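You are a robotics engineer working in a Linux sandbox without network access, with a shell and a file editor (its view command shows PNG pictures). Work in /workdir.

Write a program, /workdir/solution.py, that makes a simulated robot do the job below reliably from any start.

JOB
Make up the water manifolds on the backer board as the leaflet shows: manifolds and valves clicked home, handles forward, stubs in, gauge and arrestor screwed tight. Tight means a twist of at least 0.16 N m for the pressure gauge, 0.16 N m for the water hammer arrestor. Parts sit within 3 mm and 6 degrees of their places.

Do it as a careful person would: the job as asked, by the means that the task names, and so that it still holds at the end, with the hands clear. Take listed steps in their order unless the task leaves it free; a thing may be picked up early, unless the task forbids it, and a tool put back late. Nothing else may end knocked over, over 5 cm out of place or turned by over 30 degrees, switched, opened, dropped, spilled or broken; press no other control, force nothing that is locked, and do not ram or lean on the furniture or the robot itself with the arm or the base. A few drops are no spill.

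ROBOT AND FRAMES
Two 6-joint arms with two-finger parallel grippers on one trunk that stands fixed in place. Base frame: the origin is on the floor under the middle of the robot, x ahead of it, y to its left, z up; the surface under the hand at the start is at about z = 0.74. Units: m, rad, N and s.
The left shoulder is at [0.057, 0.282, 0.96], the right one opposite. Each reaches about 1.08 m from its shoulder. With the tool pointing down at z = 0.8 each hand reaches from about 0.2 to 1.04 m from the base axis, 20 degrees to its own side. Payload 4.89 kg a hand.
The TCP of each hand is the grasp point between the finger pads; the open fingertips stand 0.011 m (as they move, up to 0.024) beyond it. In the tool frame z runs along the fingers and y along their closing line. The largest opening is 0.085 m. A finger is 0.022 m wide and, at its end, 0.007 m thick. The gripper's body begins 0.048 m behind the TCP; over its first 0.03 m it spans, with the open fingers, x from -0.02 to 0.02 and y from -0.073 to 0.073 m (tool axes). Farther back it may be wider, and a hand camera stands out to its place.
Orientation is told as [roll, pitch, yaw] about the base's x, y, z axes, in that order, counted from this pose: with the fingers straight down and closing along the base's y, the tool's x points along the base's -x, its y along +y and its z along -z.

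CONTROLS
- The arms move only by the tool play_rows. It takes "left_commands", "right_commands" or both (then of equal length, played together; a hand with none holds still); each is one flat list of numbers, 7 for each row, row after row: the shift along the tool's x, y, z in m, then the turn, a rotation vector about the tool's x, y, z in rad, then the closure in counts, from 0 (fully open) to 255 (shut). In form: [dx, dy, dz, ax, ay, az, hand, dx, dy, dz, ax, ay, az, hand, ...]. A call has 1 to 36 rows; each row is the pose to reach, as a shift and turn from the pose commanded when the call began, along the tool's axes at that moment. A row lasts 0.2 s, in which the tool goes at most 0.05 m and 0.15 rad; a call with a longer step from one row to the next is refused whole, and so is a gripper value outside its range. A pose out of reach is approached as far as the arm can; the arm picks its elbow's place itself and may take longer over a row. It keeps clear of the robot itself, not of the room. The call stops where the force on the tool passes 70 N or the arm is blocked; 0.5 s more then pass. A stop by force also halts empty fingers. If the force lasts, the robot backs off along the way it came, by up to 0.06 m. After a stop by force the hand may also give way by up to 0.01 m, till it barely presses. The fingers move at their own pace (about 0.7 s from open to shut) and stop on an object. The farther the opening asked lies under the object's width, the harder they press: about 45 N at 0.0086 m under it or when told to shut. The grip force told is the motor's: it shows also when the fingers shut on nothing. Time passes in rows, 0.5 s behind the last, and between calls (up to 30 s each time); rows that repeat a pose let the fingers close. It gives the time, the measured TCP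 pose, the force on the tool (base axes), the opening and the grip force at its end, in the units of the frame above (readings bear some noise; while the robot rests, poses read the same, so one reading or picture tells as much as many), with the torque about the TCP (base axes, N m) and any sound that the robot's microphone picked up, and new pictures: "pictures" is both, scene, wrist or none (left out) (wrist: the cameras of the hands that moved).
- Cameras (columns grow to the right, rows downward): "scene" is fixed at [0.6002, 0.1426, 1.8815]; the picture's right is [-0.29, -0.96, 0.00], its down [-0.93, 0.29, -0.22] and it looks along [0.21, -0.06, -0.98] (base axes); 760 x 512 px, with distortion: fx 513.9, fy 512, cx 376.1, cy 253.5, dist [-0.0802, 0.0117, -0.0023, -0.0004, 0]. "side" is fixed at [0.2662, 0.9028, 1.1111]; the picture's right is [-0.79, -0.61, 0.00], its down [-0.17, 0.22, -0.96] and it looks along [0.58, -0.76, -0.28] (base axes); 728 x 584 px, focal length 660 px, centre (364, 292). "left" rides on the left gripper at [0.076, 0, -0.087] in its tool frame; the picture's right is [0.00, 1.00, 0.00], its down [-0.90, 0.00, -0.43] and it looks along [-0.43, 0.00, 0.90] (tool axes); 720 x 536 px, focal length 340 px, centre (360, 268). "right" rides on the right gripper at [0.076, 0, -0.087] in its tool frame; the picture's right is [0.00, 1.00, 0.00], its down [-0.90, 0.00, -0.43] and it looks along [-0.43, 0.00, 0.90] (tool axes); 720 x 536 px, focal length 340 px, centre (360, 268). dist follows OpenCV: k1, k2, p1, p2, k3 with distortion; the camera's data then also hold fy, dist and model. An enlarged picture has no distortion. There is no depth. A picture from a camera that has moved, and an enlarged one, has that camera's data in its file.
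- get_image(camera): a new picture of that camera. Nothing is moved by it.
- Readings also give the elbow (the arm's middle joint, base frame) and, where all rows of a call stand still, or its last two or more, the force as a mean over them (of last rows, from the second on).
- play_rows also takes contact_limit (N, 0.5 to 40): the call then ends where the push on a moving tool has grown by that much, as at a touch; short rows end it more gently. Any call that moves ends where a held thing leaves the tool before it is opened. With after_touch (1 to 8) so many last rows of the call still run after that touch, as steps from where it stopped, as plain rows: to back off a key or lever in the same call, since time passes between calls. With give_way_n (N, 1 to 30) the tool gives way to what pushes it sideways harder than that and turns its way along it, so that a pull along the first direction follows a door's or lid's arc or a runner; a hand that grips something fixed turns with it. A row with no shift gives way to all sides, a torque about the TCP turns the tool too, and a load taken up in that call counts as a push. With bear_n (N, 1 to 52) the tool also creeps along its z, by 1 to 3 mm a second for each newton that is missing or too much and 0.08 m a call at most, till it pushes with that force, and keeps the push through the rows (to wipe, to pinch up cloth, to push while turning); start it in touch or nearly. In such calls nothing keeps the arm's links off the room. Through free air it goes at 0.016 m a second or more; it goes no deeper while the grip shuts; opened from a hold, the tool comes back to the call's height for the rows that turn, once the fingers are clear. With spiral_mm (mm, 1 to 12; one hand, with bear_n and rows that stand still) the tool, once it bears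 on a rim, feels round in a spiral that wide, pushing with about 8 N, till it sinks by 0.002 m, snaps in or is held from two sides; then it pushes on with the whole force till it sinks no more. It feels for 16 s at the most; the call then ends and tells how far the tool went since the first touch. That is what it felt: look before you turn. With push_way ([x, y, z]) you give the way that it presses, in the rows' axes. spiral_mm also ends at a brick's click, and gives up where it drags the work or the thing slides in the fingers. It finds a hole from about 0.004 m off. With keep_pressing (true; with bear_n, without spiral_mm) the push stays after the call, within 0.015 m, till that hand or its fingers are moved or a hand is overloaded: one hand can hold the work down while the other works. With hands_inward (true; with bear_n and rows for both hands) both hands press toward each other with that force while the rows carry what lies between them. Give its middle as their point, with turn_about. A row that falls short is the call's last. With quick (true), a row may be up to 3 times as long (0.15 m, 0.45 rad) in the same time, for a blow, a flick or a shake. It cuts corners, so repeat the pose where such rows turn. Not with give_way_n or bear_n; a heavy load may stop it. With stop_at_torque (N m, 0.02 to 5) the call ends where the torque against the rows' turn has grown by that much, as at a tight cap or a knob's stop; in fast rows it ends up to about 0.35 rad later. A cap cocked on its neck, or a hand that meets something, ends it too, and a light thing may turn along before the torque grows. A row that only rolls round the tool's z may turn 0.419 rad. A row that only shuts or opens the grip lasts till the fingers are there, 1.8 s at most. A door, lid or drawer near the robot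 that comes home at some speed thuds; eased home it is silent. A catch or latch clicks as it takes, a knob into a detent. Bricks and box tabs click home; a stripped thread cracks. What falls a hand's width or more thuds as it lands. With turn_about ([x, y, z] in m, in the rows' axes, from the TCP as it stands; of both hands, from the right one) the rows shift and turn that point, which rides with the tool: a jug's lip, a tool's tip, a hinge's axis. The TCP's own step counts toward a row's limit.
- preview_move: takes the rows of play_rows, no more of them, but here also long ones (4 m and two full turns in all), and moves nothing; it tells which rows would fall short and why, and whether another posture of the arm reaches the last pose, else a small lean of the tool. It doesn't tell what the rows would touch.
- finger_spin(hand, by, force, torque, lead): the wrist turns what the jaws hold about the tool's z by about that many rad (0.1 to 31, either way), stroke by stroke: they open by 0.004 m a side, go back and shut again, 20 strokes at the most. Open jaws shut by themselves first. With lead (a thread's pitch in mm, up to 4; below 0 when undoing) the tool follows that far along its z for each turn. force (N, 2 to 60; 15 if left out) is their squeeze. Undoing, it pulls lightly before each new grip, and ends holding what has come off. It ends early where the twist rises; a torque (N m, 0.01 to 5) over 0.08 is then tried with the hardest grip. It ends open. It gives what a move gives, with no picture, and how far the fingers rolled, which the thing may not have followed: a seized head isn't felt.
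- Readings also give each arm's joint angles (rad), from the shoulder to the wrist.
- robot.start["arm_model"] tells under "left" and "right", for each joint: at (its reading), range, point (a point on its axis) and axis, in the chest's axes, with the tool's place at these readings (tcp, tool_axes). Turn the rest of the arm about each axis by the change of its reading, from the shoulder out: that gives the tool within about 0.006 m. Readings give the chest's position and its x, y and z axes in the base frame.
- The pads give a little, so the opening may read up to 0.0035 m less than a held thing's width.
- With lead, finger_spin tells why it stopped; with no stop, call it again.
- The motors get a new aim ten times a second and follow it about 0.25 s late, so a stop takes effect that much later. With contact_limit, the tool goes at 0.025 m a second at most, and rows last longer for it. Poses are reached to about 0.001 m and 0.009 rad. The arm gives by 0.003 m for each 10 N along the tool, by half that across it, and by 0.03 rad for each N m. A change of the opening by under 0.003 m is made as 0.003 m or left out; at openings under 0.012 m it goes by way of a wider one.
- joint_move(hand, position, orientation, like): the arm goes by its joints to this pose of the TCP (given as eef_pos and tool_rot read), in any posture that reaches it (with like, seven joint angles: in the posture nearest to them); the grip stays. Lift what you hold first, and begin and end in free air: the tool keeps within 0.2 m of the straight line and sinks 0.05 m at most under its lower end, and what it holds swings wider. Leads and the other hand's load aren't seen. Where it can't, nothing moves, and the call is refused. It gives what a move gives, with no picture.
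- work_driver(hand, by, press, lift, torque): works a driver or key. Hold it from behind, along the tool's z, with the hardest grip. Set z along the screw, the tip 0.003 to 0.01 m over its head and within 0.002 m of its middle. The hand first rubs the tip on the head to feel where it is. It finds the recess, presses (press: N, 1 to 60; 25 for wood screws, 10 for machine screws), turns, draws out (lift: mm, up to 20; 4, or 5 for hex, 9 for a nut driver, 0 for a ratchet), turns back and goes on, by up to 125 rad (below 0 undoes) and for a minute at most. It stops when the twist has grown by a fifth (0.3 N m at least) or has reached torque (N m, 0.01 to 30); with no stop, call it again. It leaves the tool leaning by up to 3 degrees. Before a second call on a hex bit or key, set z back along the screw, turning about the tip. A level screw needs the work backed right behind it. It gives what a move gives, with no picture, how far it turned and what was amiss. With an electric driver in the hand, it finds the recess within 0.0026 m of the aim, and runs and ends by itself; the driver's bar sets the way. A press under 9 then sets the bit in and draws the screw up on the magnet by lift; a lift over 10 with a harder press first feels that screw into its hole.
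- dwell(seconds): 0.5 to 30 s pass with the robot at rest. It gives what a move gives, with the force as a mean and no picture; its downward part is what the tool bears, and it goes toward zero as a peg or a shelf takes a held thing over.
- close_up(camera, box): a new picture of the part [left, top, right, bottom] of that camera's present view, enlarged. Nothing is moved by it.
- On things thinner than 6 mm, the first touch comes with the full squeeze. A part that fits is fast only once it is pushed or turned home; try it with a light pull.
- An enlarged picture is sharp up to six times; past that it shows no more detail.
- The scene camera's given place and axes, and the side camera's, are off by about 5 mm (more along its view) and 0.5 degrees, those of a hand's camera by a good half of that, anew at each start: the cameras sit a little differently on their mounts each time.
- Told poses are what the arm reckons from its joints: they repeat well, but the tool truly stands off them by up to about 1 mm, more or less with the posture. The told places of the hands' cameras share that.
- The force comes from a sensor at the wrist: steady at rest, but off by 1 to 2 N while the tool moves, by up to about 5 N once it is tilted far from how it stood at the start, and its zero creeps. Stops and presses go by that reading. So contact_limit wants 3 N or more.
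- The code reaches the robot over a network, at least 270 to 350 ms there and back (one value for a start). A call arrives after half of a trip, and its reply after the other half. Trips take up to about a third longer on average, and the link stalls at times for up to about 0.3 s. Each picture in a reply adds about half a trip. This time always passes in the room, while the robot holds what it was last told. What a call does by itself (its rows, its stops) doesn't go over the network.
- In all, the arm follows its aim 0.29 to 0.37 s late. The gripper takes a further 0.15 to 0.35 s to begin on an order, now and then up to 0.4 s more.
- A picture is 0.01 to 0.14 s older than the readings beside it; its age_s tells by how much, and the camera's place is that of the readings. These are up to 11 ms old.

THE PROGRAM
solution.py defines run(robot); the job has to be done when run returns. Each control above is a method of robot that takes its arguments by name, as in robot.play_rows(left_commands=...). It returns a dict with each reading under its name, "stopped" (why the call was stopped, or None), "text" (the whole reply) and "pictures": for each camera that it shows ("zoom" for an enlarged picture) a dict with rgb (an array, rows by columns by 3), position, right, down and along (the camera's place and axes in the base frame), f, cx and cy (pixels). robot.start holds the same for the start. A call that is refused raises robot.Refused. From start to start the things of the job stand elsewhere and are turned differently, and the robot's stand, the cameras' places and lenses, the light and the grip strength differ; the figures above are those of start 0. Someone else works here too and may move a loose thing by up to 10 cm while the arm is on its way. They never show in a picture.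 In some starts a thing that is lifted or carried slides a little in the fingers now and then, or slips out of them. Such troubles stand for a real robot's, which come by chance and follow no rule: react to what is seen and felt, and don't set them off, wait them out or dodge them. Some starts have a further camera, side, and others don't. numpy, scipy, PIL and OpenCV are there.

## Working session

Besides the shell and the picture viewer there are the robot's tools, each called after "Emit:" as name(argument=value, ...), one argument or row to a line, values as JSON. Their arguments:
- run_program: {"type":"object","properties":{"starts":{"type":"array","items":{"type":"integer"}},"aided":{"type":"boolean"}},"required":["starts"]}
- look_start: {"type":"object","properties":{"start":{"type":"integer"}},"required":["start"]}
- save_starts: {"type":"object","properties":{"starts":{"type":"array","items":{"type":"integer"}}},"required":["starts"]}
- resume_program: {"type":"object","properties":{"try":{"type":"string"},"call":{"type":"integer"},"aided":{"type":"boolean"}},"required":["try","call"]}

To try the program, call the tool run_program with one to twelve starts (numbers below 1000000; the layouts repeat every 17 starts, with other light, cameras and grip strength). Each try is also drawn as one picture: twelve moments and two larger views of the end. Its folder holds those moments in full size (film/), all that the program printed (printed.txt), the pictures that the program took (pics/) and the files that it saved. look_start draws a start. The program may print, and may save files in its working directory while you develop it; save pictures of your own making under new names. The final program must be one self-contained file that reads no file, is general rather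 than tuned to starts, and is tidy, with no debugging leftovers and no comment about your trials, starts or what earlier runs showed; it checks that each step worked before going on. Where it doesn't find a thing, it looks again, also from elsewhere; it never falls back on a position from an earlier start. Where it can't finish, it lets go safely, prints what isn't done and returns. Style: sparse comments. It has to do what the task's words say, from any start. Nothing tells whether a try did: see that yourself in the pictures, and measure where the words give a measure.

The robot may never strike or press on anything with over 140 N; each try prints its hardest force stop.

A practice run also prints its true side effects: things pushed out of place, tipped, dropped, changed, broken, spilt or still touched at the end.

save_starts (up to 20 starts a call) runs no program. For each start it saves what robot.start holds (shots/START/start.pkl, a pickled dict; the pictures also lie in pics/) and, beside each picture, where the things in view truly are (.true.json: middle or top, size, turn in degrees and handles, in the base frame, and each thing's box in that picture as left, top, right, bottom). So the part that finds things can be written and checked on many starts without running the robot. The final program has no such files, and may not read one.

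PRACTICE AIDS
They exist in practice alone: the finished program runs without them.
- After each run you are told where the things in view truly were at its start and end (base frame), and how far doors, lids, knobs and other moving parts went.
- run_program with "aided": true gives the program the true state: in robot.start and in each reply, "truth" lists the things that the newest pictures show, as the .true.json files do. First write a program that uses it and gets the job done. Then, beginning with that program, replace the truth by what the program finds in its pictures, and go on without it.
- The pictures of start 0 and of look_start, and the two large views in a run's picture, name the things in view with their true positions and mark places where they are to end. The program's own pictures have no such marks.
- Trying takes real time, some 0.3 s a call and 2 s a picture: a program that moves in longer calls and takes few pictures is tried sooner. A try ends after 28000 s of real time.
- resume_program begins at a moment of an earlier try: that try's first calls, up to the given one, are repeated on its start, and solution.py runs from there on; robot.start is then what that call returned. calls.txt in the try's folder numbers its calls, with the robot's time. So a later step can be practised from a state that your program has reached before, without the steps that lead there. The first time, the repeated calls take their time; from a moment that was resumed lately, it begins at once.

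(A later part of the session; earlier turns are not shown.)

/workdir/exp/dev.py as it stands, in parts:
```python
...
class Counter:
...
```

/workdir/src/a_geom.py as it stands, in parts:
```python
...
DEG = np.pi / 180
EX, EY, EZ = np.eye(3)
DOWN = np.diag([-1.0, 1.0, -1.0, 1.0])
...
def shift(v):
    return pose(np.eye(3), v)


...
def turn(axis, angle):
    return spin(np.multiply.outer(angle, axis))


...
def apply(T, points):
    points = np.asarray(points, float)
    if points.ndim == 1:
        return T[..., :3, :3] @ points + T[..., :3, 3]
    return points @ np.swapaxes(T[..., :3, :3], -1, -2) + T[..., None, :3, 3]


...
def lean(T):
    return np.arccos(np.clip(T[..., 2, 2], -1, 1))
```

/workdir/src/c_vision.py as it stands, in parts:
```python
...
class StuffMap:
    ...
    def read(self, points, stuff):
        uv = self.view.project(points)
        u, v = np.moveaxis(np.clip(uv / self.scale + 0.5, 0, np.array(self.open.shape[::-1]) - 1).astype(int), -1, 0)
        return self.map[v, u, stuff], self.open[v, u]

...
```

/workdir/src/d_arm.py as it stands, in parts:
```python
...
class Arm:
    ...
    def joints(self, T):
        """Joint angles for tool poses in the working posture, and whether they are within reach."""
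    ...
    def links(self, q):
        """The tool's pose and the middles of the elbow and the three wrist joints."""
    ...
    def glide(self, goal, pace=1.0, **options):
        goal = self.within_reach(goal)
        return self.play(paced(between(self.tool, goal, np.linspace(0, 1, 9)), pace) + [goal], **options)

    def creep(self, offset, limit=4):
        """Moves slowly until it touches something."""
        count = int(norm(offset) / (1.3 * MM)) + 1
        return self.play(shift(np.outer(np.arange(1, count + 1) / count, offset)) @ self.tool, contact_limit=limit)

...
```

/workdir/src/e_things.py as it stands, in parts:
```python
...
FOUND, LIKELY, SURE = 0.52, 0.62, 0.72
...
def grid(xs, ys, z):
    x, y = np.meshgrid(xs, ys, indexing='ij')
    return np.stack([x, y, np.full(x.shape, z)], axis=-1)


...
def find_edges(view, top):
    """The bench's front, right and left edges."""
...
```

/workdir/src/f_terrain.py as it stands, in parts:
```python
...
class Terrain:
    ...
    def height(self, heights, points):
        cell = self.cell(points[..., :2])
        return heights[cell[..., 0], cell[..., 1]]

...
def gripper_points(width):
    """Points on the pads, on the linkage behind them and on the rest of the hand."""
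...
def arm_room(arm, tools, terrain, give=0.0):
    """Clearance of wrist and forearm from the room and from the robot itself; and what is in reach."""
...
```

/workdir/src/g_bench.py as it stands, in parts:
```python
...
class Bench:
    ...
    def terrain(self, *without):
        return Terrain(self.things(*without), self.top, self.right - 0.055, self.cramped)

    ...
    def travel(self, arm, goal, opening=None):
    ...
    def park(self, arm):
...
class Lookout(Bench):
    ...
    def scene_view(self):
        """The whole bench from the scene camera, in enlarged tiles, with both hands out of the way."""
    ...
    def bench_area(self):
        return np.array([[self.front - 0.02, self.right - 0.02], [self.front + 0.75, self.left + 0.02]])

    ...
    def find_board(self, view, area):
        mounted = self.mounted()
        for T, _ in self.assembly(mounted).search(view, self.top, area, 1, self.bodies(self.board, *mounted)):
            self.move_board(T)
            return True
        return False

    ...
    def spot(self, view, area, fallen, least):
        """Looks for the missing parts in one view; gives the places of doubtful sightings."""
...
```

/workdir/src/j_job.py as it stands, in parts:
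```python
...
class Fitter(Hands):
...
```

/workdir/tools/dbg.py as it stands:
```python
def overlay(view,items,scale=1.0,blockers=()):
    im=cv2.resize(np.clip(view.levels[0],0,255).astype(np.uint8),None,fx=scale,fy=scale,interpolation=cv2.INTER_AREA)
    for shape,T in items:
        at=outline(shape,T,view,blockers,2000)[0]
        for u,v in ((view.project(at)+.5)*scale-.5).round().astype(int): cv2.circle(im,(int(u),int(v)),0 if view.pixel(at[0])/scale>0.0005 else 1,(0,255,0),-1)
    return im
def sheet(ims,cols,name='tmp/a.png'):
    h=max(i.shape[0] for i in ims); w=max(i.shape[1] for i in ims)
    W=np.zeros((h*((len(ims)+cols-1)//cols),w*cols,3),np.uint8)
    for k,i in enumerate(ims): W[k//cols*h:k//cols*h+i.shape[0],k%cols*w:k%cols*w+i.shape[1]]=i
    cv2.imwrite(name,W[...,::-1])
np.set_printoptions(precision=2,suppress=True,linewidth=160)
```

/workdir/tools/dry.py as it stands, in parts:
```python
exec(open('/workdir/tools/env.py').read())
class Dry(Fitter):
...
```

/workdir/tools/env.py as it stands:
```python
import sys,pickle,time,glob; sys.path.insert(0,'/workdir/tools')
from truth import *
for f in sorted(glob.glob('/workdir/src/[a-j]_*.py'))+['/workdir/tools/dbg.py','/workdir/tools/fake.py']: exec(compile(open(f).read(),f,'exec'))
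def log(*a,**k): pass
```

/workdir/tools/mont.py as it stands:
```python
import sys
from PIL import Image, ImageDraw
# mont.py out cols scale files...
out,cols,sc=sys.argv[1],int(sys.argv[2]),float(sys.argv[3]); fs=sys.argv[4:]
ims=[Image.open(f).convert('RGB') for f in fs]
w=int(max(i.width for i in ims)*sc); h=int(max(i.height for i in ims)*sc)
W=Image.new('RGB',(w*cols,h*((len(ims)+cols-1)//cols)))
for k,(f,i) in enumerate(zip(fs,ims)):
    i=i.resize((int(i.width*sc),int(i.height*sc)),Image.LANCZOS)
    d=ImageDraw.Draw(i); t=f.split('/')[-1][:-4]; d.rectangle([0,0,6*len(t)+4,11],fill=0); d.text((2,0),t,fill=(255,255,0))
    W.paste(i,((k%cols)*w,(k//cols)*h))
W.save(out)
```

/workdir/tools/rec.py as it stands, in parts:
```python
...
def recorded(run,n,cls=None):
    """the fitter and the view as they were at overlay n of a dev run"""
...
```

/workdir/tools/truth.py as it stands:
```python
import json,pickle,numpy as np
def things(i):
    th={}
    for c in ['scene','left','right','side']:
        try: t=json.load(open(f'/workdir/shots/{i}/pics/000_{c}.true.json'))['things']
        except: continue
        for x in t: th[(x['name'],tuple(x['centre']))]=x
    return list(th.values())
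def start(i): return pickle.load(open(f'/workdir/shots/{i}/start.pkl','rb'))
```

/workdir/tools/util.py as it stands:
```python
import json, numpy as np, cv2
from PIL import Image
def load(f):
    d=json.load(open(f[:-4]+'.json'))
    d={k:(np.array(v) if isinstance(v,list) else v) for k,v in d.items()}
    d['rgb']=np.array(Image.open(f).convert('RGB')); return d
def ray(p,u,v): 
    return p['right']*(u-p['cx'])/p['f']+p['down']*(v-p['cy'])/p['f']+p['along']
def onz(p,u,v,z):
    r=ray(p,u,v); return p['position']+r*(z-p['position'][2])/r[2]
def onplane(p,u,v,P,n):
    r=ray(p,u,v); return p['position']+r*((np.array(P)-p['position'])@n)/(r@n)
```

```bash
cd /workdir; grep -n -B12 -A14 "heard: pop" runs/022_start45/printed.txt | cut -c1-260; grep -n -B10 -A14 "heard: pop" runs/022_start40/printed.txt | cut -c1-260; grep -n -B12 -A10 "something lies" runs/022_start45/printed.txt | cut -c1-220
```

```text
67-344 in hand water hammer arrestor 0.9099 [ 0.43 -0.15 -0.06] [ 0.09 -0.11  0.16] [27]
68-350 stand -0.9195 [ 0.2 -0.1  1.5] 
69-355 sight water hammer arrestor 0.9397 [ 0.11  0.1  -0.37] 0.4583 [28]
70-355 move water hammer arrestor left 0.00913 0.4583 [736.11 206.1  781.78] final 
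71-361 sight water hammer arrestor 0.9027 [ 1.07  0.96 -0.17] 0.5429 [29]
72-370 grip 28.1 [0.13 0.59 0.13] 
73-375 host assembly 0.8878 [-0.23 -0.84 -0.16] [ 0.01 -0.02  0.17] [30]
74-375 in hand water hammer arrestor 0.9172 [-0.21  0.74  0.33] [ 0.3 -0.2 -0. ] [31]
75-375 host hot manifold 0.9134 [ 0.19 -0.49 -0.46] [-0.05 -0.01  0.12] [32]
76-379 in hand water hammer arrestor 0.8989 [ 0.01 -0.   -0.06] [-0.01 -0.11 -0.  ] [33]
77-379 host hot manifold 0.9017 [ 0.16 -0.45 -0.55] [-0.03 -0.01  0.17] [34]
78-381 over [ 0.24  0.27 19.38] 
79:   > play_rows ['heard: pop']
80-388 entered [0.14 0.07 3.78] [0.9  1.51 7.7 ] 
81-   > finger_spin ['heard: snap', 'fingers rolled: 16.005', 'strokes: 7']
82-   > finger_spin ['fingers rolled: 2.723', 'strokes: 4', 'stopped: the twist at the wrist rose to the torque asked for']
83-484 screwed 13.21 18.73 the twist at the wrist rose to the torque asked for popsnap 
84-489 SEATED water hammer arrestor 0.9091 [ 0.81 -0.35 -1.88] [-0.03 -0.01  0.  ] [35]
85-498 SEATED cold manifold 0.9459 [-0.25  0.82 -0.2 ] [ 0.07 -0.39 -0.14] [36]
86-509 press [ -0.58   0.13 -10.13] [-0.52 -0.83  7.11] 
87-511 press [ -0.48   0.03 -10.23] [-3.02  1.07 11.31] 
88-513 press [ -0.48   0.03 -10.23] [-4.52 -0.03 17.71] 
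89-514 press [ -0.58   0.13 -10.23] [-5.12 -3.03 24.31] 
90-516 press [ -0.58   0.13 -10.23] [-6.22 -3.33 28.31] 
91-518 press [ -0.58   0.13 -10.23] [-7.62 -4.13 34.51] 
92-520 press [ -0.58   0.13 -10.23] [-9.22 -5.03 41.01] 
93-522 press [ -0.58   0.13 -10.23] [-10.22  -5.23  45.01] 
80-499 move pressure gauge right 0.01201 0.1981 [ 833.91 -337.28  761.31] final 
81-502 sight pressure gauge 0.9394 [ 0.07 -0.11  0.14] 0.1525 [35]
82-511 grip 42.7 [-0.15 -0.07 -0.1 ] 
83-516 host assembly 0.8822 [0.14 0.56 0.  ] [ 0.04 -0.1  -0.25] [36]
84-516 in hand pressure gauge 0.8977 [ 0.4   0.88 -0.18] [ 0.08  0.18 -0.  ] [37]
85-516 host cold manifold 0.8754 [ 0.3   0.34 -0.29] [ 0.06 -0.01  0.05] [38]
86-519 in hand pressure gauge 0.9374 [ 0.01 -0.03 -0.02] [ 0.05  0.02 -0.  ] [39]
87-519 host cold manifold 0.8207 [ 0.01  0.28 -0.19] [ 0.02 -0.    0.02] [40]
88-522 over [ 0.13  0.59 19.15] 
89-527 entered [ 0.33  0.39 11.85] [-0.84  0.14  7.87] 
90:   > play_rows ['the right tool went since the first touch: [-0.0001, -0.0002, -0.0002]', 'heard: pop', 'stopped in row 3 (right hand): it sank and bears again, or is held from two sides; the commanded pose is now the measured one']
91-536 spiral [-0.27 -0.61  5.15] [-0.52 -0.34  7.77] 
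92-   > play_rows ['heard: snap']
93-   > finger_spin ['fingers rolled: 16.005', 'strokes: 7']
94-   > finger_spin ['fingers rolled: 4.468', 'strokes: 4', 'stopped: the twist at the wrist rose to the torque asked for']
95-636 screwed 26.36 20.47 the twist at the wrist rose to the torque asked for popsnap 
96-641 SEATED pressure gauge 0.9303 [-0.4  -0.02  0.05] [ 0.16  0.01 -0.  ] [41]
97-647 SEATED cold manifold 0.913 [-1.16  0.04 -0.11] [ 0.19 -0.57 -0.1 ] [42]
98-659 press [ -0.14   0.44 -10.83] [-0.78 -0.7   6.3 ] 
99-660 press [ -0.14   0.44 -10.83] [-1.98 -1.2   9.8 ] 
100-662 press [ -0.14   0.44 -10.83] [-3.28 -1.7  15.5 ] 
101-664 press [ -0.14   0.54 -10.83] [-4.38 -2.2  21.4 ] 
102-666 press [ -0.14   0.54 -10.83] [-5.38 -2.8  24.7 ] 
103-668 press [ -0.14   0.54 -10.83] [-6.68 -3.5  30.6 ] 
104-669 press [ -0.04   0.54 -10.93] [-7.98 -3.9  36.1 ] 
250-1240 press [  0.63  -0.76 -10.18] [-3.12  0.43 24.98] 
251-1242 press [  0.83  -0.66 -10.18] [-4.02  1.13 30.68] 
252-1244 press [  0.83  -0.76 -10.18] [-4.92  1.83 36.68] 
253-1245 press [  0.73  -0.96 -10.18] [-3.62  1.93 40.28] 
254-1247 press [  0.63  -0.96 -10.18] [-4.22  2.93 46.08] 
255-1249 press [  0.63  -1.06 -10.18] [-5.62  3.23 52.08] 
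256-1255 SEATED cold valve 0.8617 [-0.71 -1.1  -0.04] [ 0.24  0.16 -0.2 ] [96]
257-1255 move hot valve left 6.634 30.56 [755.84 362.56 754.54] [761.3  360.7  772.05] 
258-1268 sight hot valve 0.9272 [-1.54 -0.19  0.22] 0.3453 [97]
259-1276 grip 25.6 [ 1.34  0.06 -1.01] 
260-1284 in hand hot valve 0.8926 [-0.41 -0.53 -0.41] [-2.33 -0.38 -1.71] [98]
261-1288 stand 13.38 [ 1.   0.  -2.7] 
262:1289 SETBACK something lies where the hot valve was to stand 
263-1297 stand 13.35 [ 1.1 -0.1  1.6] 
264-1302 sight hot valve 0.916 [2.22 0.08 0.95] 6.903 [99]
265-1307 survey [] [] [100]
266-1307 move hot valve left 0.9801 15.19 [798.22 226.08 773.  ] final 
267-1317 sight hot valve 0.8853 [-1.04  0.85 -0.1 ] 0.4908 [101]
268-1325 grip 24.8 [0.78 0.73 0.15] 
269-1335 host assembly 0.8153 [0.28 0.44 0.05] [-0.28 -0.26  0.08] [102]
270-1335 in hand hot valve 0.9048 [-2.8   0.12  4.56] [ 0.21 -1.37  0.03] [103]
271-1335 host hot manifold 0.9035 [ 0.11 -0.2   0.02] [-0.02 -0.01 -0.17] [104]
272-1339 in hand hot valve 0.9138 [-0.29 -0.02  0.21] [ 0.02 -0.19  0.12] [105]
```

```bash
cd /workdir; python tools/mont.py tmp/m.jpg 3 0.7 runs/022_start36/v032.jpg runs/022_start36/v034.jpg runs/022_start36/v036.jpg runs/022_start42/v038.jpg runs/022_start42/v131.jpg runs/022_start41/v129.jpg
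```

```text
(no output)
```

View /workdir/tmp/m.jpg

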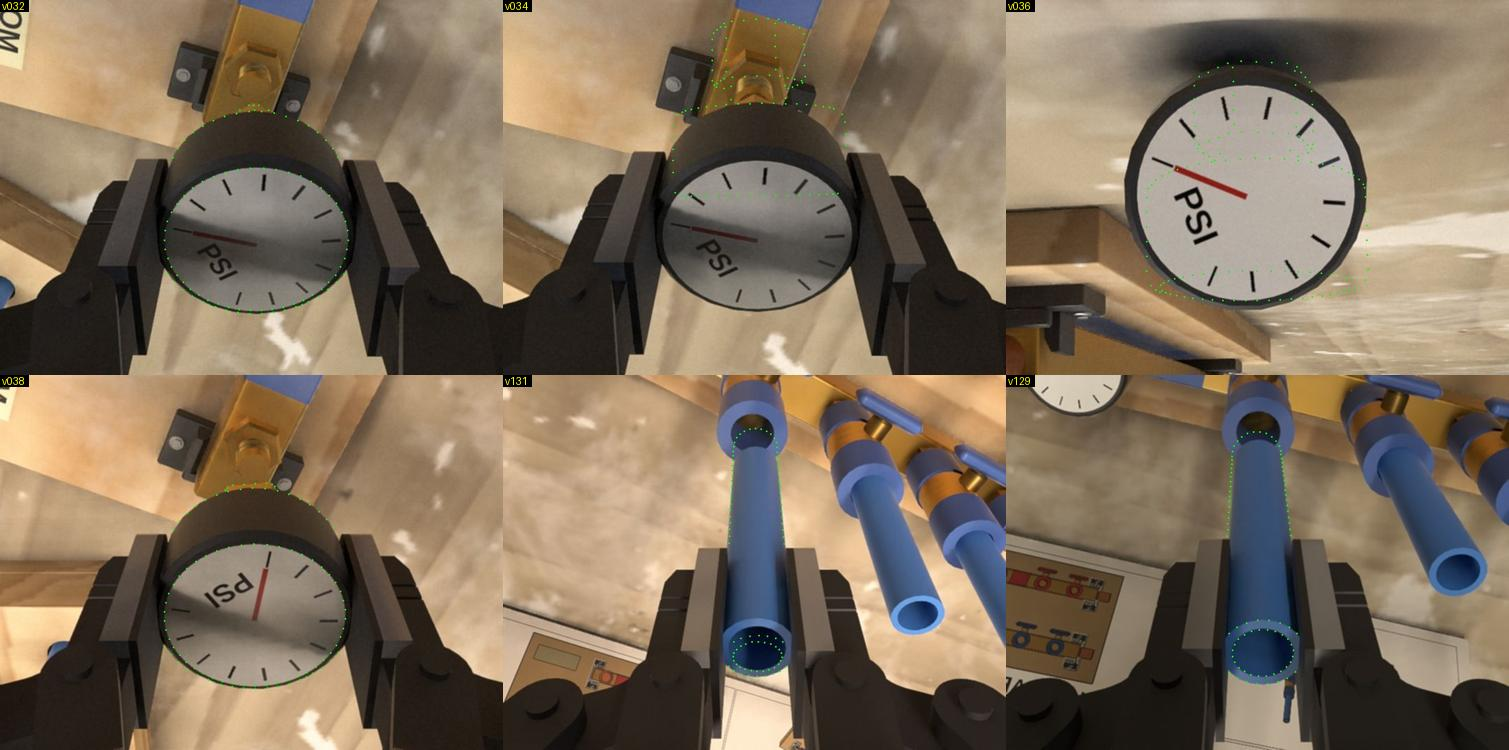

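```bash
cd /workdir; grep -c "heard: pop" runs/*/printed.txt | grep -v ":0"; grep -h screwed runs/0{16,17,18,19,20,21,22}*/printed.txt | wc -l; grep -n -B3 -A3 "pop" runs/01[6-9]*/printed.txt runs/02[01]*/printed.txt | cut -c1-230 | head -60; ls runs/022_start45 | head -8; awk 'NR>135 && NR<165' runs/022_start45/calls.txt | cut -c1-200
```

```text
runs/019_start20/printed.txt:1
runs/022_start40/printed.txt:1
runs/022_start45/printed.txt:1
36
runs/019_start20/printed.txt-216-1174 SEATED cold stub 0.9959 [ 1.07  0.71 -1.13] [ 0.38 -0.89 -0.  ] [98]
runs/019_start20/printed.txt-217-1174 move cold stub left 3.643 44.52 [ 818.29 -294.87  797.03] final 
runs/019_start20/printed.txt-218-1185 sight cold stub 0.9598 [ 1.17 -2.41 -0.04] 0.3203 [99]
runs/019_start20/printed.txt:219:   > play_rows ['the left forearm leant on something, up to 31 N', 'heard: pop', 'hardest press of base, trunk or arm so far: 31 N']
runs/019_start20/printed.txt-220-   > play_rows ['the left forearm leant on something, up to 30 N', 'hardest press of base, trunk or arm so far: 31 N']
runs/019_start20/printed.txt-221-   > play_rows ['the left forearm leant on something, up to 29 N', 'hardest press of base, trunk or arm so far: 31 N']
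runs/019_start20/printed.txt-222-1193 grip 15.6 [-0.81 -0.68 -3.36] 
calls.txt
film
film.png
pics
printed.txt
rec.pkl
solution.py
v001.jpg
136 311.5 s play_rows
137 312.7 s play_rows
138 314.9 s play_rows
139 315.2 s close_up
140 323.7 s play_rows
141 327.4 s play_rows
142 327.7 s close_up
143 329.7 s play_rows
144 332.7 s play_rows
145 334.5 s play_rows
146 335.7 s play_rows
147 337.6 s play_rows
148 344.1 s play_rows
149 344.5 s close_up
150 346.5 s play_rows
151 349.8 s play_rows
152 351.4 s play_rows
153 352.5 s play_rows
154 354.7 s play_rows
155 355.1 s close_up
156 361.3 s play_rows
157 361.6 s close_up
158 363.5 s play_rows
159 366.5 s play_rows
160 368.7 s play_rows
161 369.9 s play_rows
162 371.9 s play_rows
163 375.3 s play_rows
164 375.7 s close_up
```

```bash
cd /workdir; for d in runs/021_* runs/022_*; do echo "== $d"; awk '/arrestor/{exit} {print}' <(grep -v spot $d/printed.txt) | grep -E "entered|bear|snap|press" | cut -c1-110 | tr '\n' '|' | sed 's/  */ /g' | cut -c1-700; echo; done; sed -n 165,175p runs/022_start45/calls.txt
```

```text
== runs/021_start34
156 entered [0.42 0.66 0.68] [-1.76 -0.91 12.42] | > play_rows ['heard: snap']|160 bear 24 [ 0.02 0.66 -0.42] [-4.53 -2.5 22.04] |241 entered [0.29 0.34 0.56] [ 0. 0.92 12.71] | > play_rows ['heard: snap']|244 bear 24 [-0.01 0.34 -0.54] [-2.7 -0.02 22.86] |

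== runs/021_start37
176 entered [ 0.67 1.22 -0.28] [-1.44 -1.42 14.09] | > play_rows ['heard: snap']|179 bear 24 [ 0.67 0.82 -1.28] [-3.59 -2.74 23.74] |310 entered [0.73 1.3 1.25] [-4.03 -0.69 9.06] |313 bear 24 [0.73 1.6 1.05] [-7.33 -1.71 22.41] |316 bear 31 [0.73 1.7 0.95] [-9.19 -2.66 29.95] |337 press [ 0.48 0.68 -9.33] [-0.21 -1.25 6.17] |339 press [ 0.48 0.48 -9.33] [ 0.49 -0.15 9.87] |341 press [ 0.58 0.58 -9.43] [-0.11 -0.45 15.37] |342 press [ 0.68 0.68 -9.43] [-1.31 -1.15 20.67] |344 press [ 0.68 0.68 -9.53] [-2.51 -1.75 24.37] | > play_rows ['heard: snap']|346 press [ 0.28 0.88 -10.33] [-4.01 -2.35 28.27] |

== runs/021_start38
119 entered [ 0.62 -0.2 0.86] [-2.98 -0.81 12.58] |122 bear 24 [ 0.62 -0.3 0.76] [-4.9 0.36 22.12] |125 bear 31 [ 0.62 -0.3 0.66] [-6.72 0.02 29.48] |150 press [ 0.36 -0.48 -9.43] [-1.16 -0.73 5.38] |151 press [ 0.36 -0.48 -9.43] [-2.06 -1.63 9.08] |153 press [ 0.36 -0.38 -9.53] [-3.36 -2.23 14.78] |155 press [ 0.36 -0.38 -9.63] [-5.36 -2.83 20.48] |157 press [ 0.36 -0.28 -9.63] [-5.86 -3.23 23.98] | > play_rows ['heard: snap']|158 press [ -0.04 -0.18 -10.63] [-8.26 -4.43 28.18] |241 entered [0.59 0.09 1.27] [-3.56 -2.52 13.01] |244 bear 24 [0.79 0.09 1.07] [-6.39 -4.1 23.44] |247 bear 31 [0.79 0.09 0.97] [-8.48 -5.44 30.68] |270 press [ 1.02 -0.02 -9.43] [-0.61 -0.07 6.75] |272 press [ 1.62

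== runs/021_start43
135 entered [0.76 0.22 1.17] [-2.14 0.13 13.08] | > play_rows ['heard: snap']|138 bear 24 [ 0.36 0.12 -0.03] [-4.04 0.99 22.26] | > play_rows ['heard: snap']|227 entered [ 0.45 0.68 -0.71] [-1.21 -0.56 11.26] |

== runs/022_start35
262 entered [0.88 0.06 0.92] [-0.88 -0.13 12.66] |265 bear 24 [ 1.28 -0.34 0.52] [-3.45 -0.61 22.91] |268 bear 31 [ 1.08 -0.34 0.22] [-5.48 0.09 30.43] |289 press [-0.25 0.3 -9.33] [-0.6 0.51 6.31] |291 press [ 0.05 0.1 -9.43] [-1.4 1.11 9.91] |292 press [ 0.05 0. -9.53] [-3.4 1.91 15.61] |294 press [ 0.05 -0.2 -9.53] [-4.9 2.41 21.21] |296 press [ 0.05 -0.2 -9.63] [-6. 2.71 24.91] | > play_rows ['heard: snap']|298 press [ -0.35 -0.2 -10.73] [-8.2 4.41 29.21] |442 entered [-0.02 0.08 0.78] [-1.95 -0.42 12.58] | > play_rows ['heard: snap']|446 bear 24 [-0.12 -0.22 -0.12] [-5.14 -2.56 22.58] |

== runs/022_start36
127 entered [1.03 0.11 1.34] [-1.21 -0.11 11.72] | > play_rows ['heard: snap']|130 bear 24 [ 0.53 -0.39 0.34] [-3.92 0.97 22.54] |218 entered [0.37 0.31 0.64] [-0.84 -1. 12.09] |221 bear 24 [0.47 0.41 0.54] [-3.84 -3.13 22.95] | > play_rows ['heard: snap']|224 bear 31 [-0.13 -0.09 -0.36] [-6. -4.92 29.36] |

== runs/022_start39
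129 entered [ 0.6 -0.25 1.19] [-1.23 0.26 11.11] | > play_rows ['heard: snap']|132 bear 24 [ 0.6 -0.05 0.19] [-4.39 0.91 21.65] |246 entered [0.68 0.21 1.04] [-1.49 -1.12 11.7 ] |249 bear 24 [0.68 0.31 0.94] [-4.27 -3.21 22.32] | > play_rows ['heard: snap']|252 bear 31 [ 0.18 -0.29 -0.16] [-6.75 -4.79 29.15] |

== runs/022_start40
131 entered [ 0.25 -0.27 0.66] [-0.23 -0.45 11.42] |134 bear 24 [ 0.45 -0.27 0.46] [-2.94 -1.94 21.33] | > play_rows ['heard: snap']|137 bear 31 [ 0.15 -0.47 -0.84] [-6.69 -4.21 28.8 ] |261 entered [ 0. -0.36 1.36] [-2.27 -0.68 12.33] |264 bear 24 [ 0. -0.36 1.06] [-5.56 -2.68 23.22] | > play_rows ['heard: snap']|267 bear 31 [-0.2 -0.66 0.16] [-7.96 -4.43 30.29] |

== runs/022_start41
134 entered [-0.26 -1.18 0.86] [-0.47 0.19 12.46] |137 bear 24 [ 0.44 -1.08 0.46] [-2.83 0.77 22.24] | > play_rows ['heard: snap']|140 bear 31 [-0.06 -0.88 -0.44] [-5.82 2.71 29.39] |261 entered [-0.05 0.35 0.78] [-3.91 -2.49 12.04] |264 bear 24 [0.05 0.55 0.48] [-5.72 -4.52 22.1 ] | > play_rows ['heard: snap']|267 bear 31 [-0.25 0.05 -0.22] [-7.3 -6.26 28.47] |

== runs/022_start42
144 entered [ 1.29 -0.57 0.73] [-2.29 1.3 12.16] |147 bear 24 [ 1.39 -0.47 0.33] [-2.27 1.42 22.18] |150 bear 31 [ 1.39 -0.57 0.13] [-4.14 2.42 29.38] |171 press [ 0.05 -0.5 -9.73] [-0.95 0.13 6.72] |173 press [ 0.15 -0.3 -9.73] [-0.35 -1.37 10.12] |175 press [ 0.15 -0.3 -9.83] [-2.25 -1.07 16.92] |177 press [ 0.15 -0.4 -9.93] [-3.45 -0.07 22.92] |179 press [ 0.15 -0.4 -9.93] [-4.35 0.13 27.12] |180 press [ 0.15 -0.4 -9.93] [-6.35 1.03 33.52] | > play_rows ['heard: snap']|182 press [ -0.25 -0.5 -10.73] [-9.55 3.63 38.32] |310 entered [-0.12 -0.03 0.89] [-2.68 1.16 12.59] | > play_rows ['heard: snap']|313 bear 24 [-0.22 -0.13 -0.01] [-5.42 2.33 22.74] |

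== runs/022_start44
122 entered [ 1.41 -0.2 1.35] [-0.91 -1.02 11.23] |125 bear 24 [1.61 0.1 0.95] [-2.27 -1.27 21.72] |128 bear 31 [ 1.31 -0. 0.45] [-4.09 -1.52 29.12] |155 press [ 0.98 -0.27 -9.13] [-0.54 0.11 6.29] |157 press [ 0.88 -0.07 -9.13] [-0.04 0.21 9.89] |159 press [ 0.98 0.13 -9.23] [-1.64 -0.89 16.59] |160 press [ 1.18 0.33 -9.33] [-2.64 -2.19 22.59] |162 press [ 1.18 0.33 -9.33] [-3.64 -2.19 26.69] | > play_rows ['heard: snap']|164 press [ 0.68 0.13 -10.23] [-7.24 -3.59 30.79] |243 entered [1.25 0.06 1.16] [-0.44 -0.23 11.25] |246 bear 24 [1.35 0.26 0.76] [-2.49 -1.52 22.22] | > play_rows ['heard: snap']|249 bear 31 [ 0.95 -0.14 -0.04] [-4.71 -2.47 29.24] |

== runs/022_start45
123 entered [0.34 0.53 0.87] [-0.24 -1.17 12.61] |126 bear 24 [ 0.34 0.53 -0.03] [-0.7 -2.24 22.92] |129 bear 31 [ 0.44 0.63 -0.43] [-2.6 -3.73 30.43] |150 press [ 0.13 -0.79 -9.23] [-0.77 -0.74 6.46] |152 press [ 0.53 -0.59 -9.33] [-1.57 -1.74 10.76] |154 press [ 0.53 -0.59 -9.43] [-3.57 -2.34 17.36] |156 press [ 0.53 -0.69 -9.43] [-2.57 -1.64 22.86] |157 press [ 0.53 -0.59 -9.43] [-3.67 -2.44 26.96] | > play_rows ['heard: snap']|159 press [ 0.33 -0.69 -10.13] [-7.87 -4.04 31.16] |302 entered [ 0.05 -0.36 0.7 ] [-2.12 -0.73 12.19] | > play_rows ['heard: snap']|304 bear 24 [-0.45 -0.66 -0.1 ] [-4.45 -4.25 22.33] |

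165 376.8 s close_up
166 379.0 s play_rows
167 379.3 s close_up
168 381.3 s play_rows
169 384.9 s play_rows
170 387.8 s play_rows
171 389.2 s play_rows
172 455.8 s finger_spin
173 484.4 s finger_spin
174 485.6 s play_rows
175 486.8 s play_rows
```

```bash
cd /workdir; sed -n 503,516p runs/022_start45/calls.txt; cat > tmp/w1.py <<'E'
exec(open('/workdir/tools/env.py').read()); exec(open('/workdir/tools/rec.py').read())
np.set_printoptions(precision=4,suppress=True,linewidth=200)
for n in (98,99):
    b,arm,v=recorded('/workdir/runs/022_start45',n)
    print(n,arm.name,repr(arm.tool),lean(arm.tool@DOWN)/DEG,arm.joints(arm.tool), arm.width)
    print(arm.links(arm.joints(arm.tool)[0])[1])
    if arm.held: print(arm.tool@arm.in_hand)
E
OMP_NUM_THREADS=1 python tmp/w1.py; ls exp; python tools/mont.py tmp/m.jpg 2 0.9 runs/022_start45/v098.jpg runs/022_start45/v099.jpg
```

```text
503 1276.1 s play_rows
504 1278.0 s play_rows
505 1283.5 s play_rows
506 1283.8 s close_up
507 1285.8 s play_rows
508 1287.5 s play_rows
509 1289.3 s play_rows
510 1293.1 s play_rows
511 1297.2 s play_rows
512 1298.8 s play_rows
513 1300.0 s play_rows
514 1302.3 s play_rows
515 1302.6 s close_up
516 1306.6 s play_rows
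98 left array([[-0.4299, -0.5018,  0.7505,  0.7484],
       [-0.2541,  0.865 ,  0.4328,  0.3533],
       [-0.8664, -0.0046, -0.4994,  0.8329],
       [ 0.    ,  0.    ,  0.    ,  1.    ]]) 60.04039029461696 (array([0.0731, 0.8571, 1.9209, 3.7404, 2.0788, 0.332 ]), np.True_) 0.0256
[array([0.3804, 0.3965, 1.2382]), array([0.5195, 0.3864, 0.8718]), array([0.5097, 0.2527, 0.8718]), array([0.5667, 0.2485, 0.9538])]
[[-0.7071  0.7071 -0.0043  0.7625]
 [-0.7071 -0.7071  0.003   0.3615]
 [-0.0009  0.0052  1.      0.8026]
 [ 0.      0.      0.      1.    ]]
99 left array([[-0.4821,  0.3023,  0.8223,  0.7282],
       [ 0.1613,  0.9532, -0.2559,  0.2396],
       [-0.8611,  0.0093, -0.5083,  0.8489],
       [ 0.    ,  0.    ,  0.    ,  1.    ]]) 59.44980684429751 (array([-0.0333,  0.7787,  2.0693,  3.8603,  1.2837, -0.1859]), np.True_) 0.0391
[array([0.3584, 0.43  , 1.2625]), array([0.4717, 0.4337, 0.8873]), array([0.4762, 0.2998, 0.8873]), array([0.5291, 0.3015, 0.972 ])]
base.py
dev.py
e1.py
e10.py
e2.py
e3.py
e30.py
e4.py
e5.py
e6.py
e7.py
e8.py
e9.py
full.py
s1.py
```

View /workdir/tmp/m.jpg

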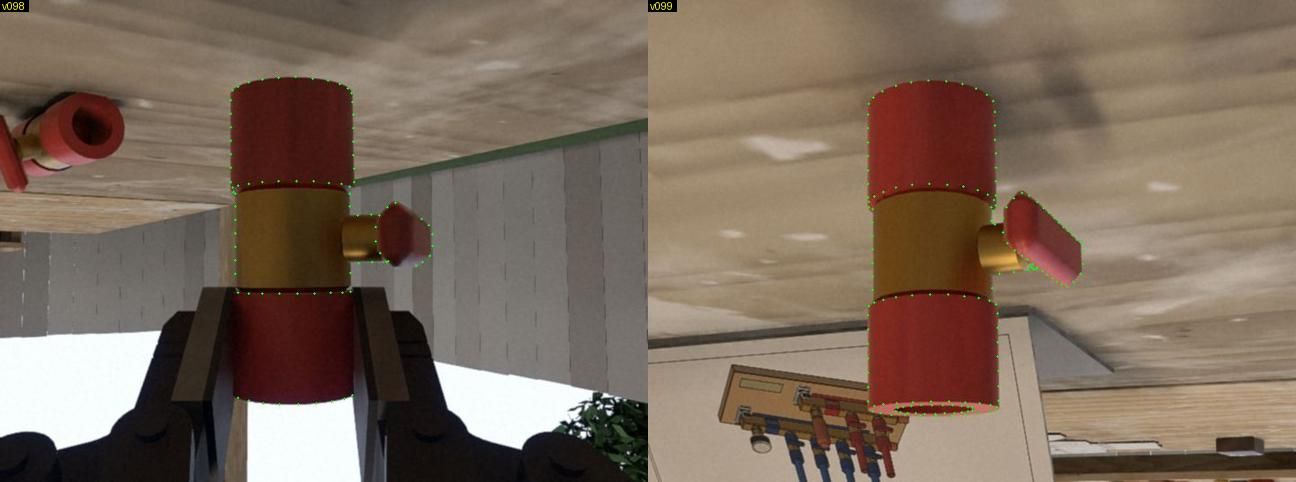

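```bash
cd /workdir; cat > exp/e31.py <<'E'


def run(robot):
    f=Fitter(Counter(robot))
    view=f.scene_view(); f.front,f.right,f.left=find_edges(view,f.top); f.find_board(view,f.bench_area()); f.spot(view,f.bench_area(),False,LIKELY)
    arm=f.arms[0]; ter=f.terrain()
    pts=np.vstack(gripper_points(26))
    for tilt,roll in ((60,180),(45,180),(60,0),(60,90),(60,135)):
        best=None
        for hd in (0,15,30,-15,-30,45):
            R=turn(EZ,hd*DEG)@turn(EY,-tilt*DEG)@DOWN@turn(EZ,roll*DEG)
            sp=grid(np.arange(.55,.95,.02),np.arange(-.1,.6,.02),f.top).reshape(-1,3)
            T=shift(sp+[0,0,.02-apply(R,pts)[:,2].min()])@R
            room,ok=arm_room(arm,T,ter)
            P=apply(T,pts); free=(ter.height(ter.ample,P)<f.top+.02).all(1)&(P[...,0]>f.front+.02).all(1)
            sc=np.where(ok&free,np.minimum(room,.05),-1)
            if best is None or sc.max()>best[0]: best=sc.max(),T[sc.argmax()]
        print('==',tilt,roll,best[0],best[1][2,:3],best[1][:3,3])
        if best[0]<0.02: continue
        f.travel(arm,shift(.06*EZ)@best[1],0.026)
        for k in range(4):
            st=arm.creep(-(apply(arm.tool,pts)[:,2].min()-f.top+.004)*EZ if k else -0.035*EZ)
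            low=apply(arm.tool,pts); i=low[:,2].argmin()
            print(k,st,'TCP z',arm.tool[2,3],'model low',(low[i,2]-f.top)*1e3,pts[i]*1e3,arm.force)
            if low[i,2]-f.top<.004: break
        print(arm.reply['text'][:600])
        for c in('side','scene'):
            try: robot.get_image(camera=c)
            except Exception as e: print(e)
        arm.glide(shift(.08*EZ)@arm.tool)
    f.park(arm)
E
./mk exp/e31.py
```

```text
(no output)
```

Emit:
run_program(
  starts=[45],
)

```text
start 45: the program ran to its end; ended at 129 s after 38 calls; force stops 0; side effects: none; picture: runs/023_start45/film.png
truly, at the start (base frame, m): backer board middle [0.709, -0.066, 0.76], turned 80.0 degrees; pipe stub middle [0.713, -0.38, 0.797], turned -156.0 degrees; pipe stub middle [0.785, -0.409, 0.797], turned -156.0 degrees; pipe stub middle [0.757, -0.481, 0.797], turned -156.0 degrees; pipe stub middle [0.762, -0.358, 0.797], turned -156.0 degrees; pipe stub middle [0.735, -0.43, 0.797], turned -156.0 degrees; pipe stub middle [0.807, -0.459, 0.797], turned -156.0 degrees; cold manifold middle [0.902, -0.044, 0.768], turned -86.0 degrees; cold shutoff valve middle [0.824, 0.234, 0.755], turned -24.0 degrees; cold shutoff valve middle [0.627, 0.197, 0.755], turned -5.0 degrees; cold shutoff valve middle [0.837, 0.343, 0.755], turned -83.0 degrees; cold shutoff valve middle [0.862, 0.441, 0.755], turned -114.0 degrees; pressure gauge middle [0.68, 0.364, 0.761], turned -132.0 degrees; hot manifold middle [0.955, -0.417, 0.753], turned 86.0 degrees; hot shutoff valve middle [0.754, 0.363, 0.755], turned 3.0 degrees; hot shutoff valve middle [0.922, 0.33, 0.755], turned 78.0 degrees
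truly, at the end (base frame, m): backer board middle [0.709, -0.066, 0.76], turned 80.0 degrees; pipe stub middle [0.713, -0.38, 0.797], turned -156.0 degrees; pipe stub middle [0.785, -0.409, 0.797], turned -156.0 degrees; pipe stub middle [0.757, -0.481, 0.797], turned -156.0 degrees; pipe stub middle [0.762, -0.358, 0.797], turned -156.0 degrees; pipe stub middle [0.735, -0.43, 0.797], turned -156.0 degrees; pipe stub middle [0.807, -0.459, 0.797], turned -156.0 degrees; cold manifold middle [0.902, -0.044, 0.768], turned -86.0 degrees; cold shutoff valve middle [0.824, 0.234, 0.755], turned -24.0 degrees; cold shutoff valve middle [0.627, 0.197, 0.755], turned -5.0 degrees; cold shutoff valve middle [0.837, 0.343, 0.755], turned -83.0 degrees; cold shutoff valve middle [0.862, 0.441, 0.755], turned -114.0 degrees; pressure gauge middle [0.68, 0.364, 0.761], turned -132.0 degrees; hot manifold middle [0.955, -0.417, 0.753], turned 86.0 degrees; hot shutoff valve middle [0.754, 0.363, 0.755], turned 3.0 degrees; hot shutoff valve middle [0.922, 0.33, 0.755], turned 78.0 degrees
much as was asked; the commanded pose now lies on the row's line, as far along as the tool got TCP z 0.7648 model low 1.8552404596786642 [-8.5  20.   23.89] [0.8 0.3 0.1]
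time_s: 71.1
left_eef_pos: [0.7298, 0.4802, 0.7648]
left_tool_rot: [-0.002, 0.784, 3.136]
left_wrist_force: [0.8, 0.3, 0.1]
left_ft_torque: [-0.11, 0.03, -0.03]
left_width: 0.0264
left_grip_force: 0.2
left_joint angles: [-0.391, 0.826, 0.0, 2.061, 3.632, 1.297, 2.854]
left_elbow: [0.352, 0.533, 1.2479]
right_eef_pos: [0.3304, -0.2996, 1.1101]
right_tool_rot: [0.002, 0.0, 0.0]
right_wrist_force: [0.5, -0.4, 0.2]
right_ft_torque: [0.06, 0.07, 0.0]
right_width: 0.0852
right_grip_force: 0.1
right_joint angles: [-0.054, -0.564, 0.0, 2.051, 1.485, 1.569, -0.054]
right_elbow: [-0.1659, -0.4008, 1.319
== 60 0 0.05 [-0.87  0.   -0.5 ] [0.75 0.54 0.8 ]
0 None TCP z 0.8282 model low 44.59423697376541 [ 96.  18. -80.] [ 2.  -0.7  0.3]
1 None TCP z 0.7794 model low -4.098411414868108 [ 96.  18. -80.] [ 1.2  0.  -0.7]
time_s: 97.0
left_eef_pos: [0.7501, 0.5407, 0.7794]
left_tool_rot: [-0.016, -1.049, -0.506]
left_wrist_force: [1.2, 0.0, -0.7]
left_ft_torque: [-0.14, 0.06, -0.11]
left_width: 0.0264
left_grip_force: 0.1
left_joint angles: [-0.661, 0.916, 0.0, 1.918, 3.416, 0.639, -0.876]
left_elbow: [0.331, 0.6221, 1.2191]
right_eef_pos: [0.3304, -0.2996, 1.1101]
right_tool_rot: [0.002, 0.0, 0.0]
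right_wrist_force: [0.4, 0.2, 0.4]
right_ft_torque: [-0.03, 0.06, -0.01]
right_width: 0.0852
right_grip_force: 0.0
right_joint angles: [-0.054, -0.564, 0.0, 2.051, 1.485, 1.569, -0.054]
right_elbow: [-0.167, -0.4009,
== 60 90 0.04480028892093435 [-0.    0.87 -0.5 ] [0.75 0.58 0.79]
0 None TCP z 0.8171 model low 45.17449006743735 [ -8.   -26.5   17.89] [ 2.3 -0.8  0.2]
1 None TCP z 0.7682 model low -3.713088734841108 [ -8.   -26.5   17.89] [ 1.8 -0.1  1.7]
time_s: 120.1
left_eef_pos: [0.7498, 0.5802, 0.7682]
left_tool_rot: [1.049, 0.003, -2.091]
left_wrist_force: [1.8, -0.1, 1.7]
left_ft_torque: [-0.08, 0.16, -0.14]
left_width: 0.0264
left_grip_force: 0.1
left_joint angles: [-0.716, 0.941, 0.0, 1.873, 3.334, 0.613, -2.534]
left_elbow: [0.324, 0.64, 1.21]
right_eef_pos: [0.3303, -0.2997, 1.1101]
right_tool_rot: [0.002, 0.0, 0.0]
right_wrist_force: [0.4, 0.0, -0.1]
right_ft_torque: [0.02, 0.06, -0.01]
right_width: 0.0852
right_grip_force: 0.0
right_joint angles: [-0.054, -0.564, 0.0, 2.051, 1.485, 1.569, -0.054]
right_elbow: [-0.167, -0.4011, 1.31
== 60 135 0.016960547880325194 [ 0.61  0.61 -0.5 ] [0.79 0.56 0.79]
```

```bash
cd /workdir; grep -v -E "^(right_|left_|chest|time_s|[0-9]+ spot)" runs/023_start45/printed.txt | cut -c1-260
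```

```text
== 60 180 0.03221183165281438 [ 0.87  0.   -0.5 ] [0.75 0.58 0.78]
0 None TCP z 0.8032 model low 43.78908767261392 [ -8.5  -20.    23.89] [ 2.3 -0.3  0. ]
1 stopped in row 36 (left hand): the force on the tool changed by as much as was asked; the commanded pose now lies on the row's line, as far along as the tool got TCP z 0.7617 model low 2.279139834090893 [ -8.5  -20.    23.89] [ 2.1 -0.8  0. ]
== 45 180 0.05 [ 0.71  0.   -0.71] [0.73 0.48 0.78]
0 None TCP z 0.8086 model low 45.627018288893815 [-8.5  20.   23.89] [0.6 0.2 0.3]
1 stopped in row 36 (left hand): the force on the tool changed by as much as was asked; the commanded pose now lies on the row's line, as far along as the tool got TCP z 0.7648 model low 1.8552404596786642 [-8.5  20.   23.89] [0.8 0.3 0.1]
== 60 0 0.05 [-0.87  0.   -0.5 ] [0.75 0.54 0.8 ]
0 None TCP z 0.8282 model low 44.59423697376541 [ 96.  18. -80.] [ 2.  -0.7  0.3]
1 None TCP z 0.7794 model low -4.098411414868108 [ 96.  18. -80.] [ 1.2  0.  -0.7]
== 60 90 0.04480028892093435 [-0.    0.87 -0.5 ] [0.75 0.58 0.79]
0 None TCP z 0.8171 model low 45.17449006743735 [ -8.   -26.5   17.89] [ 2.3 -0.8  0.2]
1 None TCP z 0.7682 model low -3.713088734841108 [ -8.   -26.5   17.89] [ 1.8 -0.1  1.7]
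== 60 135 0.016960547880325194 [ 0.61  0.61 -0.5 ] [0.79 0.56 0.79]
```

```bash
cd /workdir; awk '$1>=1355 && $1<=1425' runs/022_start42/printed.txt | cut -c1-170; awk '$1>=1340 && $1<=1380' runs/022_start41/printed.txt | cut -c1-170; python tools/mont.py tmp/m.jpg 3 0.7 runs/022_start42/v12[68].jpg runs/022_start42/v13[13].jpg runs/022_start41/v12[79].jpg
```

```text
1357 in hand cold stub 0.7992 [-0.98  0.07  1.75] [-0.09  1.38  0.02] [126]
1357 host cold valve 0.783 [ 0.6   0.19 -0.01] [-0.03 -0.    0.07] [127]
1360 over [-0.43  0.5  27.49] 
1366 entered [ 0.57  0.9  18.19] [-1.75 -1.15 12.27] 
1386 spiral [ 0.36  0.83 17.99] [-0.39 -0.81  7.43] 
1390 host assembly 0.7957 [-0.06 -0.16 -0.14] [-0.22  0.08  0.03] [128]
1390 in hand cold stub 0.7806 [ 0.23 -0.04  0.72] [0.07 2.62 0.01] [129]
1390 host cold valve 0.7741 [0.31 0.35 0.04] [-0.06 -0.01  0.09] [130]
1394 in hand cold stub 0.8215 [-4.01  0.21  9.44] [-0.19  5.54  0.07] [131]
1394 host cold valve 0.8198 [0.13 0.55 0.04] [-0.02  0.   -0.01] [132]
1397 over [ 0.09  0.14 27.79] 
1404 entered [-0.3  -0.38  8.89] [-1.29 -1.47 12.8 ] 
1411 SEATED cold stub 0.9902 [ 1.68  0.57 -1.57] [ 0.15 -0.75 -0.  ] [133]
1411 move hot stub right 0.2477 0.3279 [ 659.72 -293.64  796.98] final 
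1421 sight hot stub 0.999 [ 0.99  1.09 -0.11] 0.1715 [134]
1345 host assembly 0.7846 [ 0.    0.22 -0.4 ] [-0.02 -0.06 -0.05] [128]
1345 in hand cold stub 0.8311 [ 2.21  0.28 -1.45] [0.52 1.17 0.01] [129]
1345 host cold valve 0.7996 [ 0.31 -0.54  0.02] [-0.    0.01 -0.01] [130]
1349 in hand cold stub 0.8394 [ 0.13 -0.02 -0.17] [-0.02 -0.07 -0.  ] [131]
1349 host cold valve 0.8545 [ 0.11 -0.68  0.07] [ 0.    0.01 -0.02] [132]
1352 over [-0.33  0.66 27.76] 
1357 entered [-0.13  0.96 22.36] [-1.69 -0.42 14.37] 
1366 spiral [-2.83 -0.04  1.56] [-0.36  0.17  6.86] 
1373 SEATED cold stub 0.991 [ 1.52  0.96 -1.1 ] [ 0.57 -1.75  0.  ] [133]
1373 move hot stub right 0.02781 0.2878 [ 619.57 -410.42  796.9 ] final 
```

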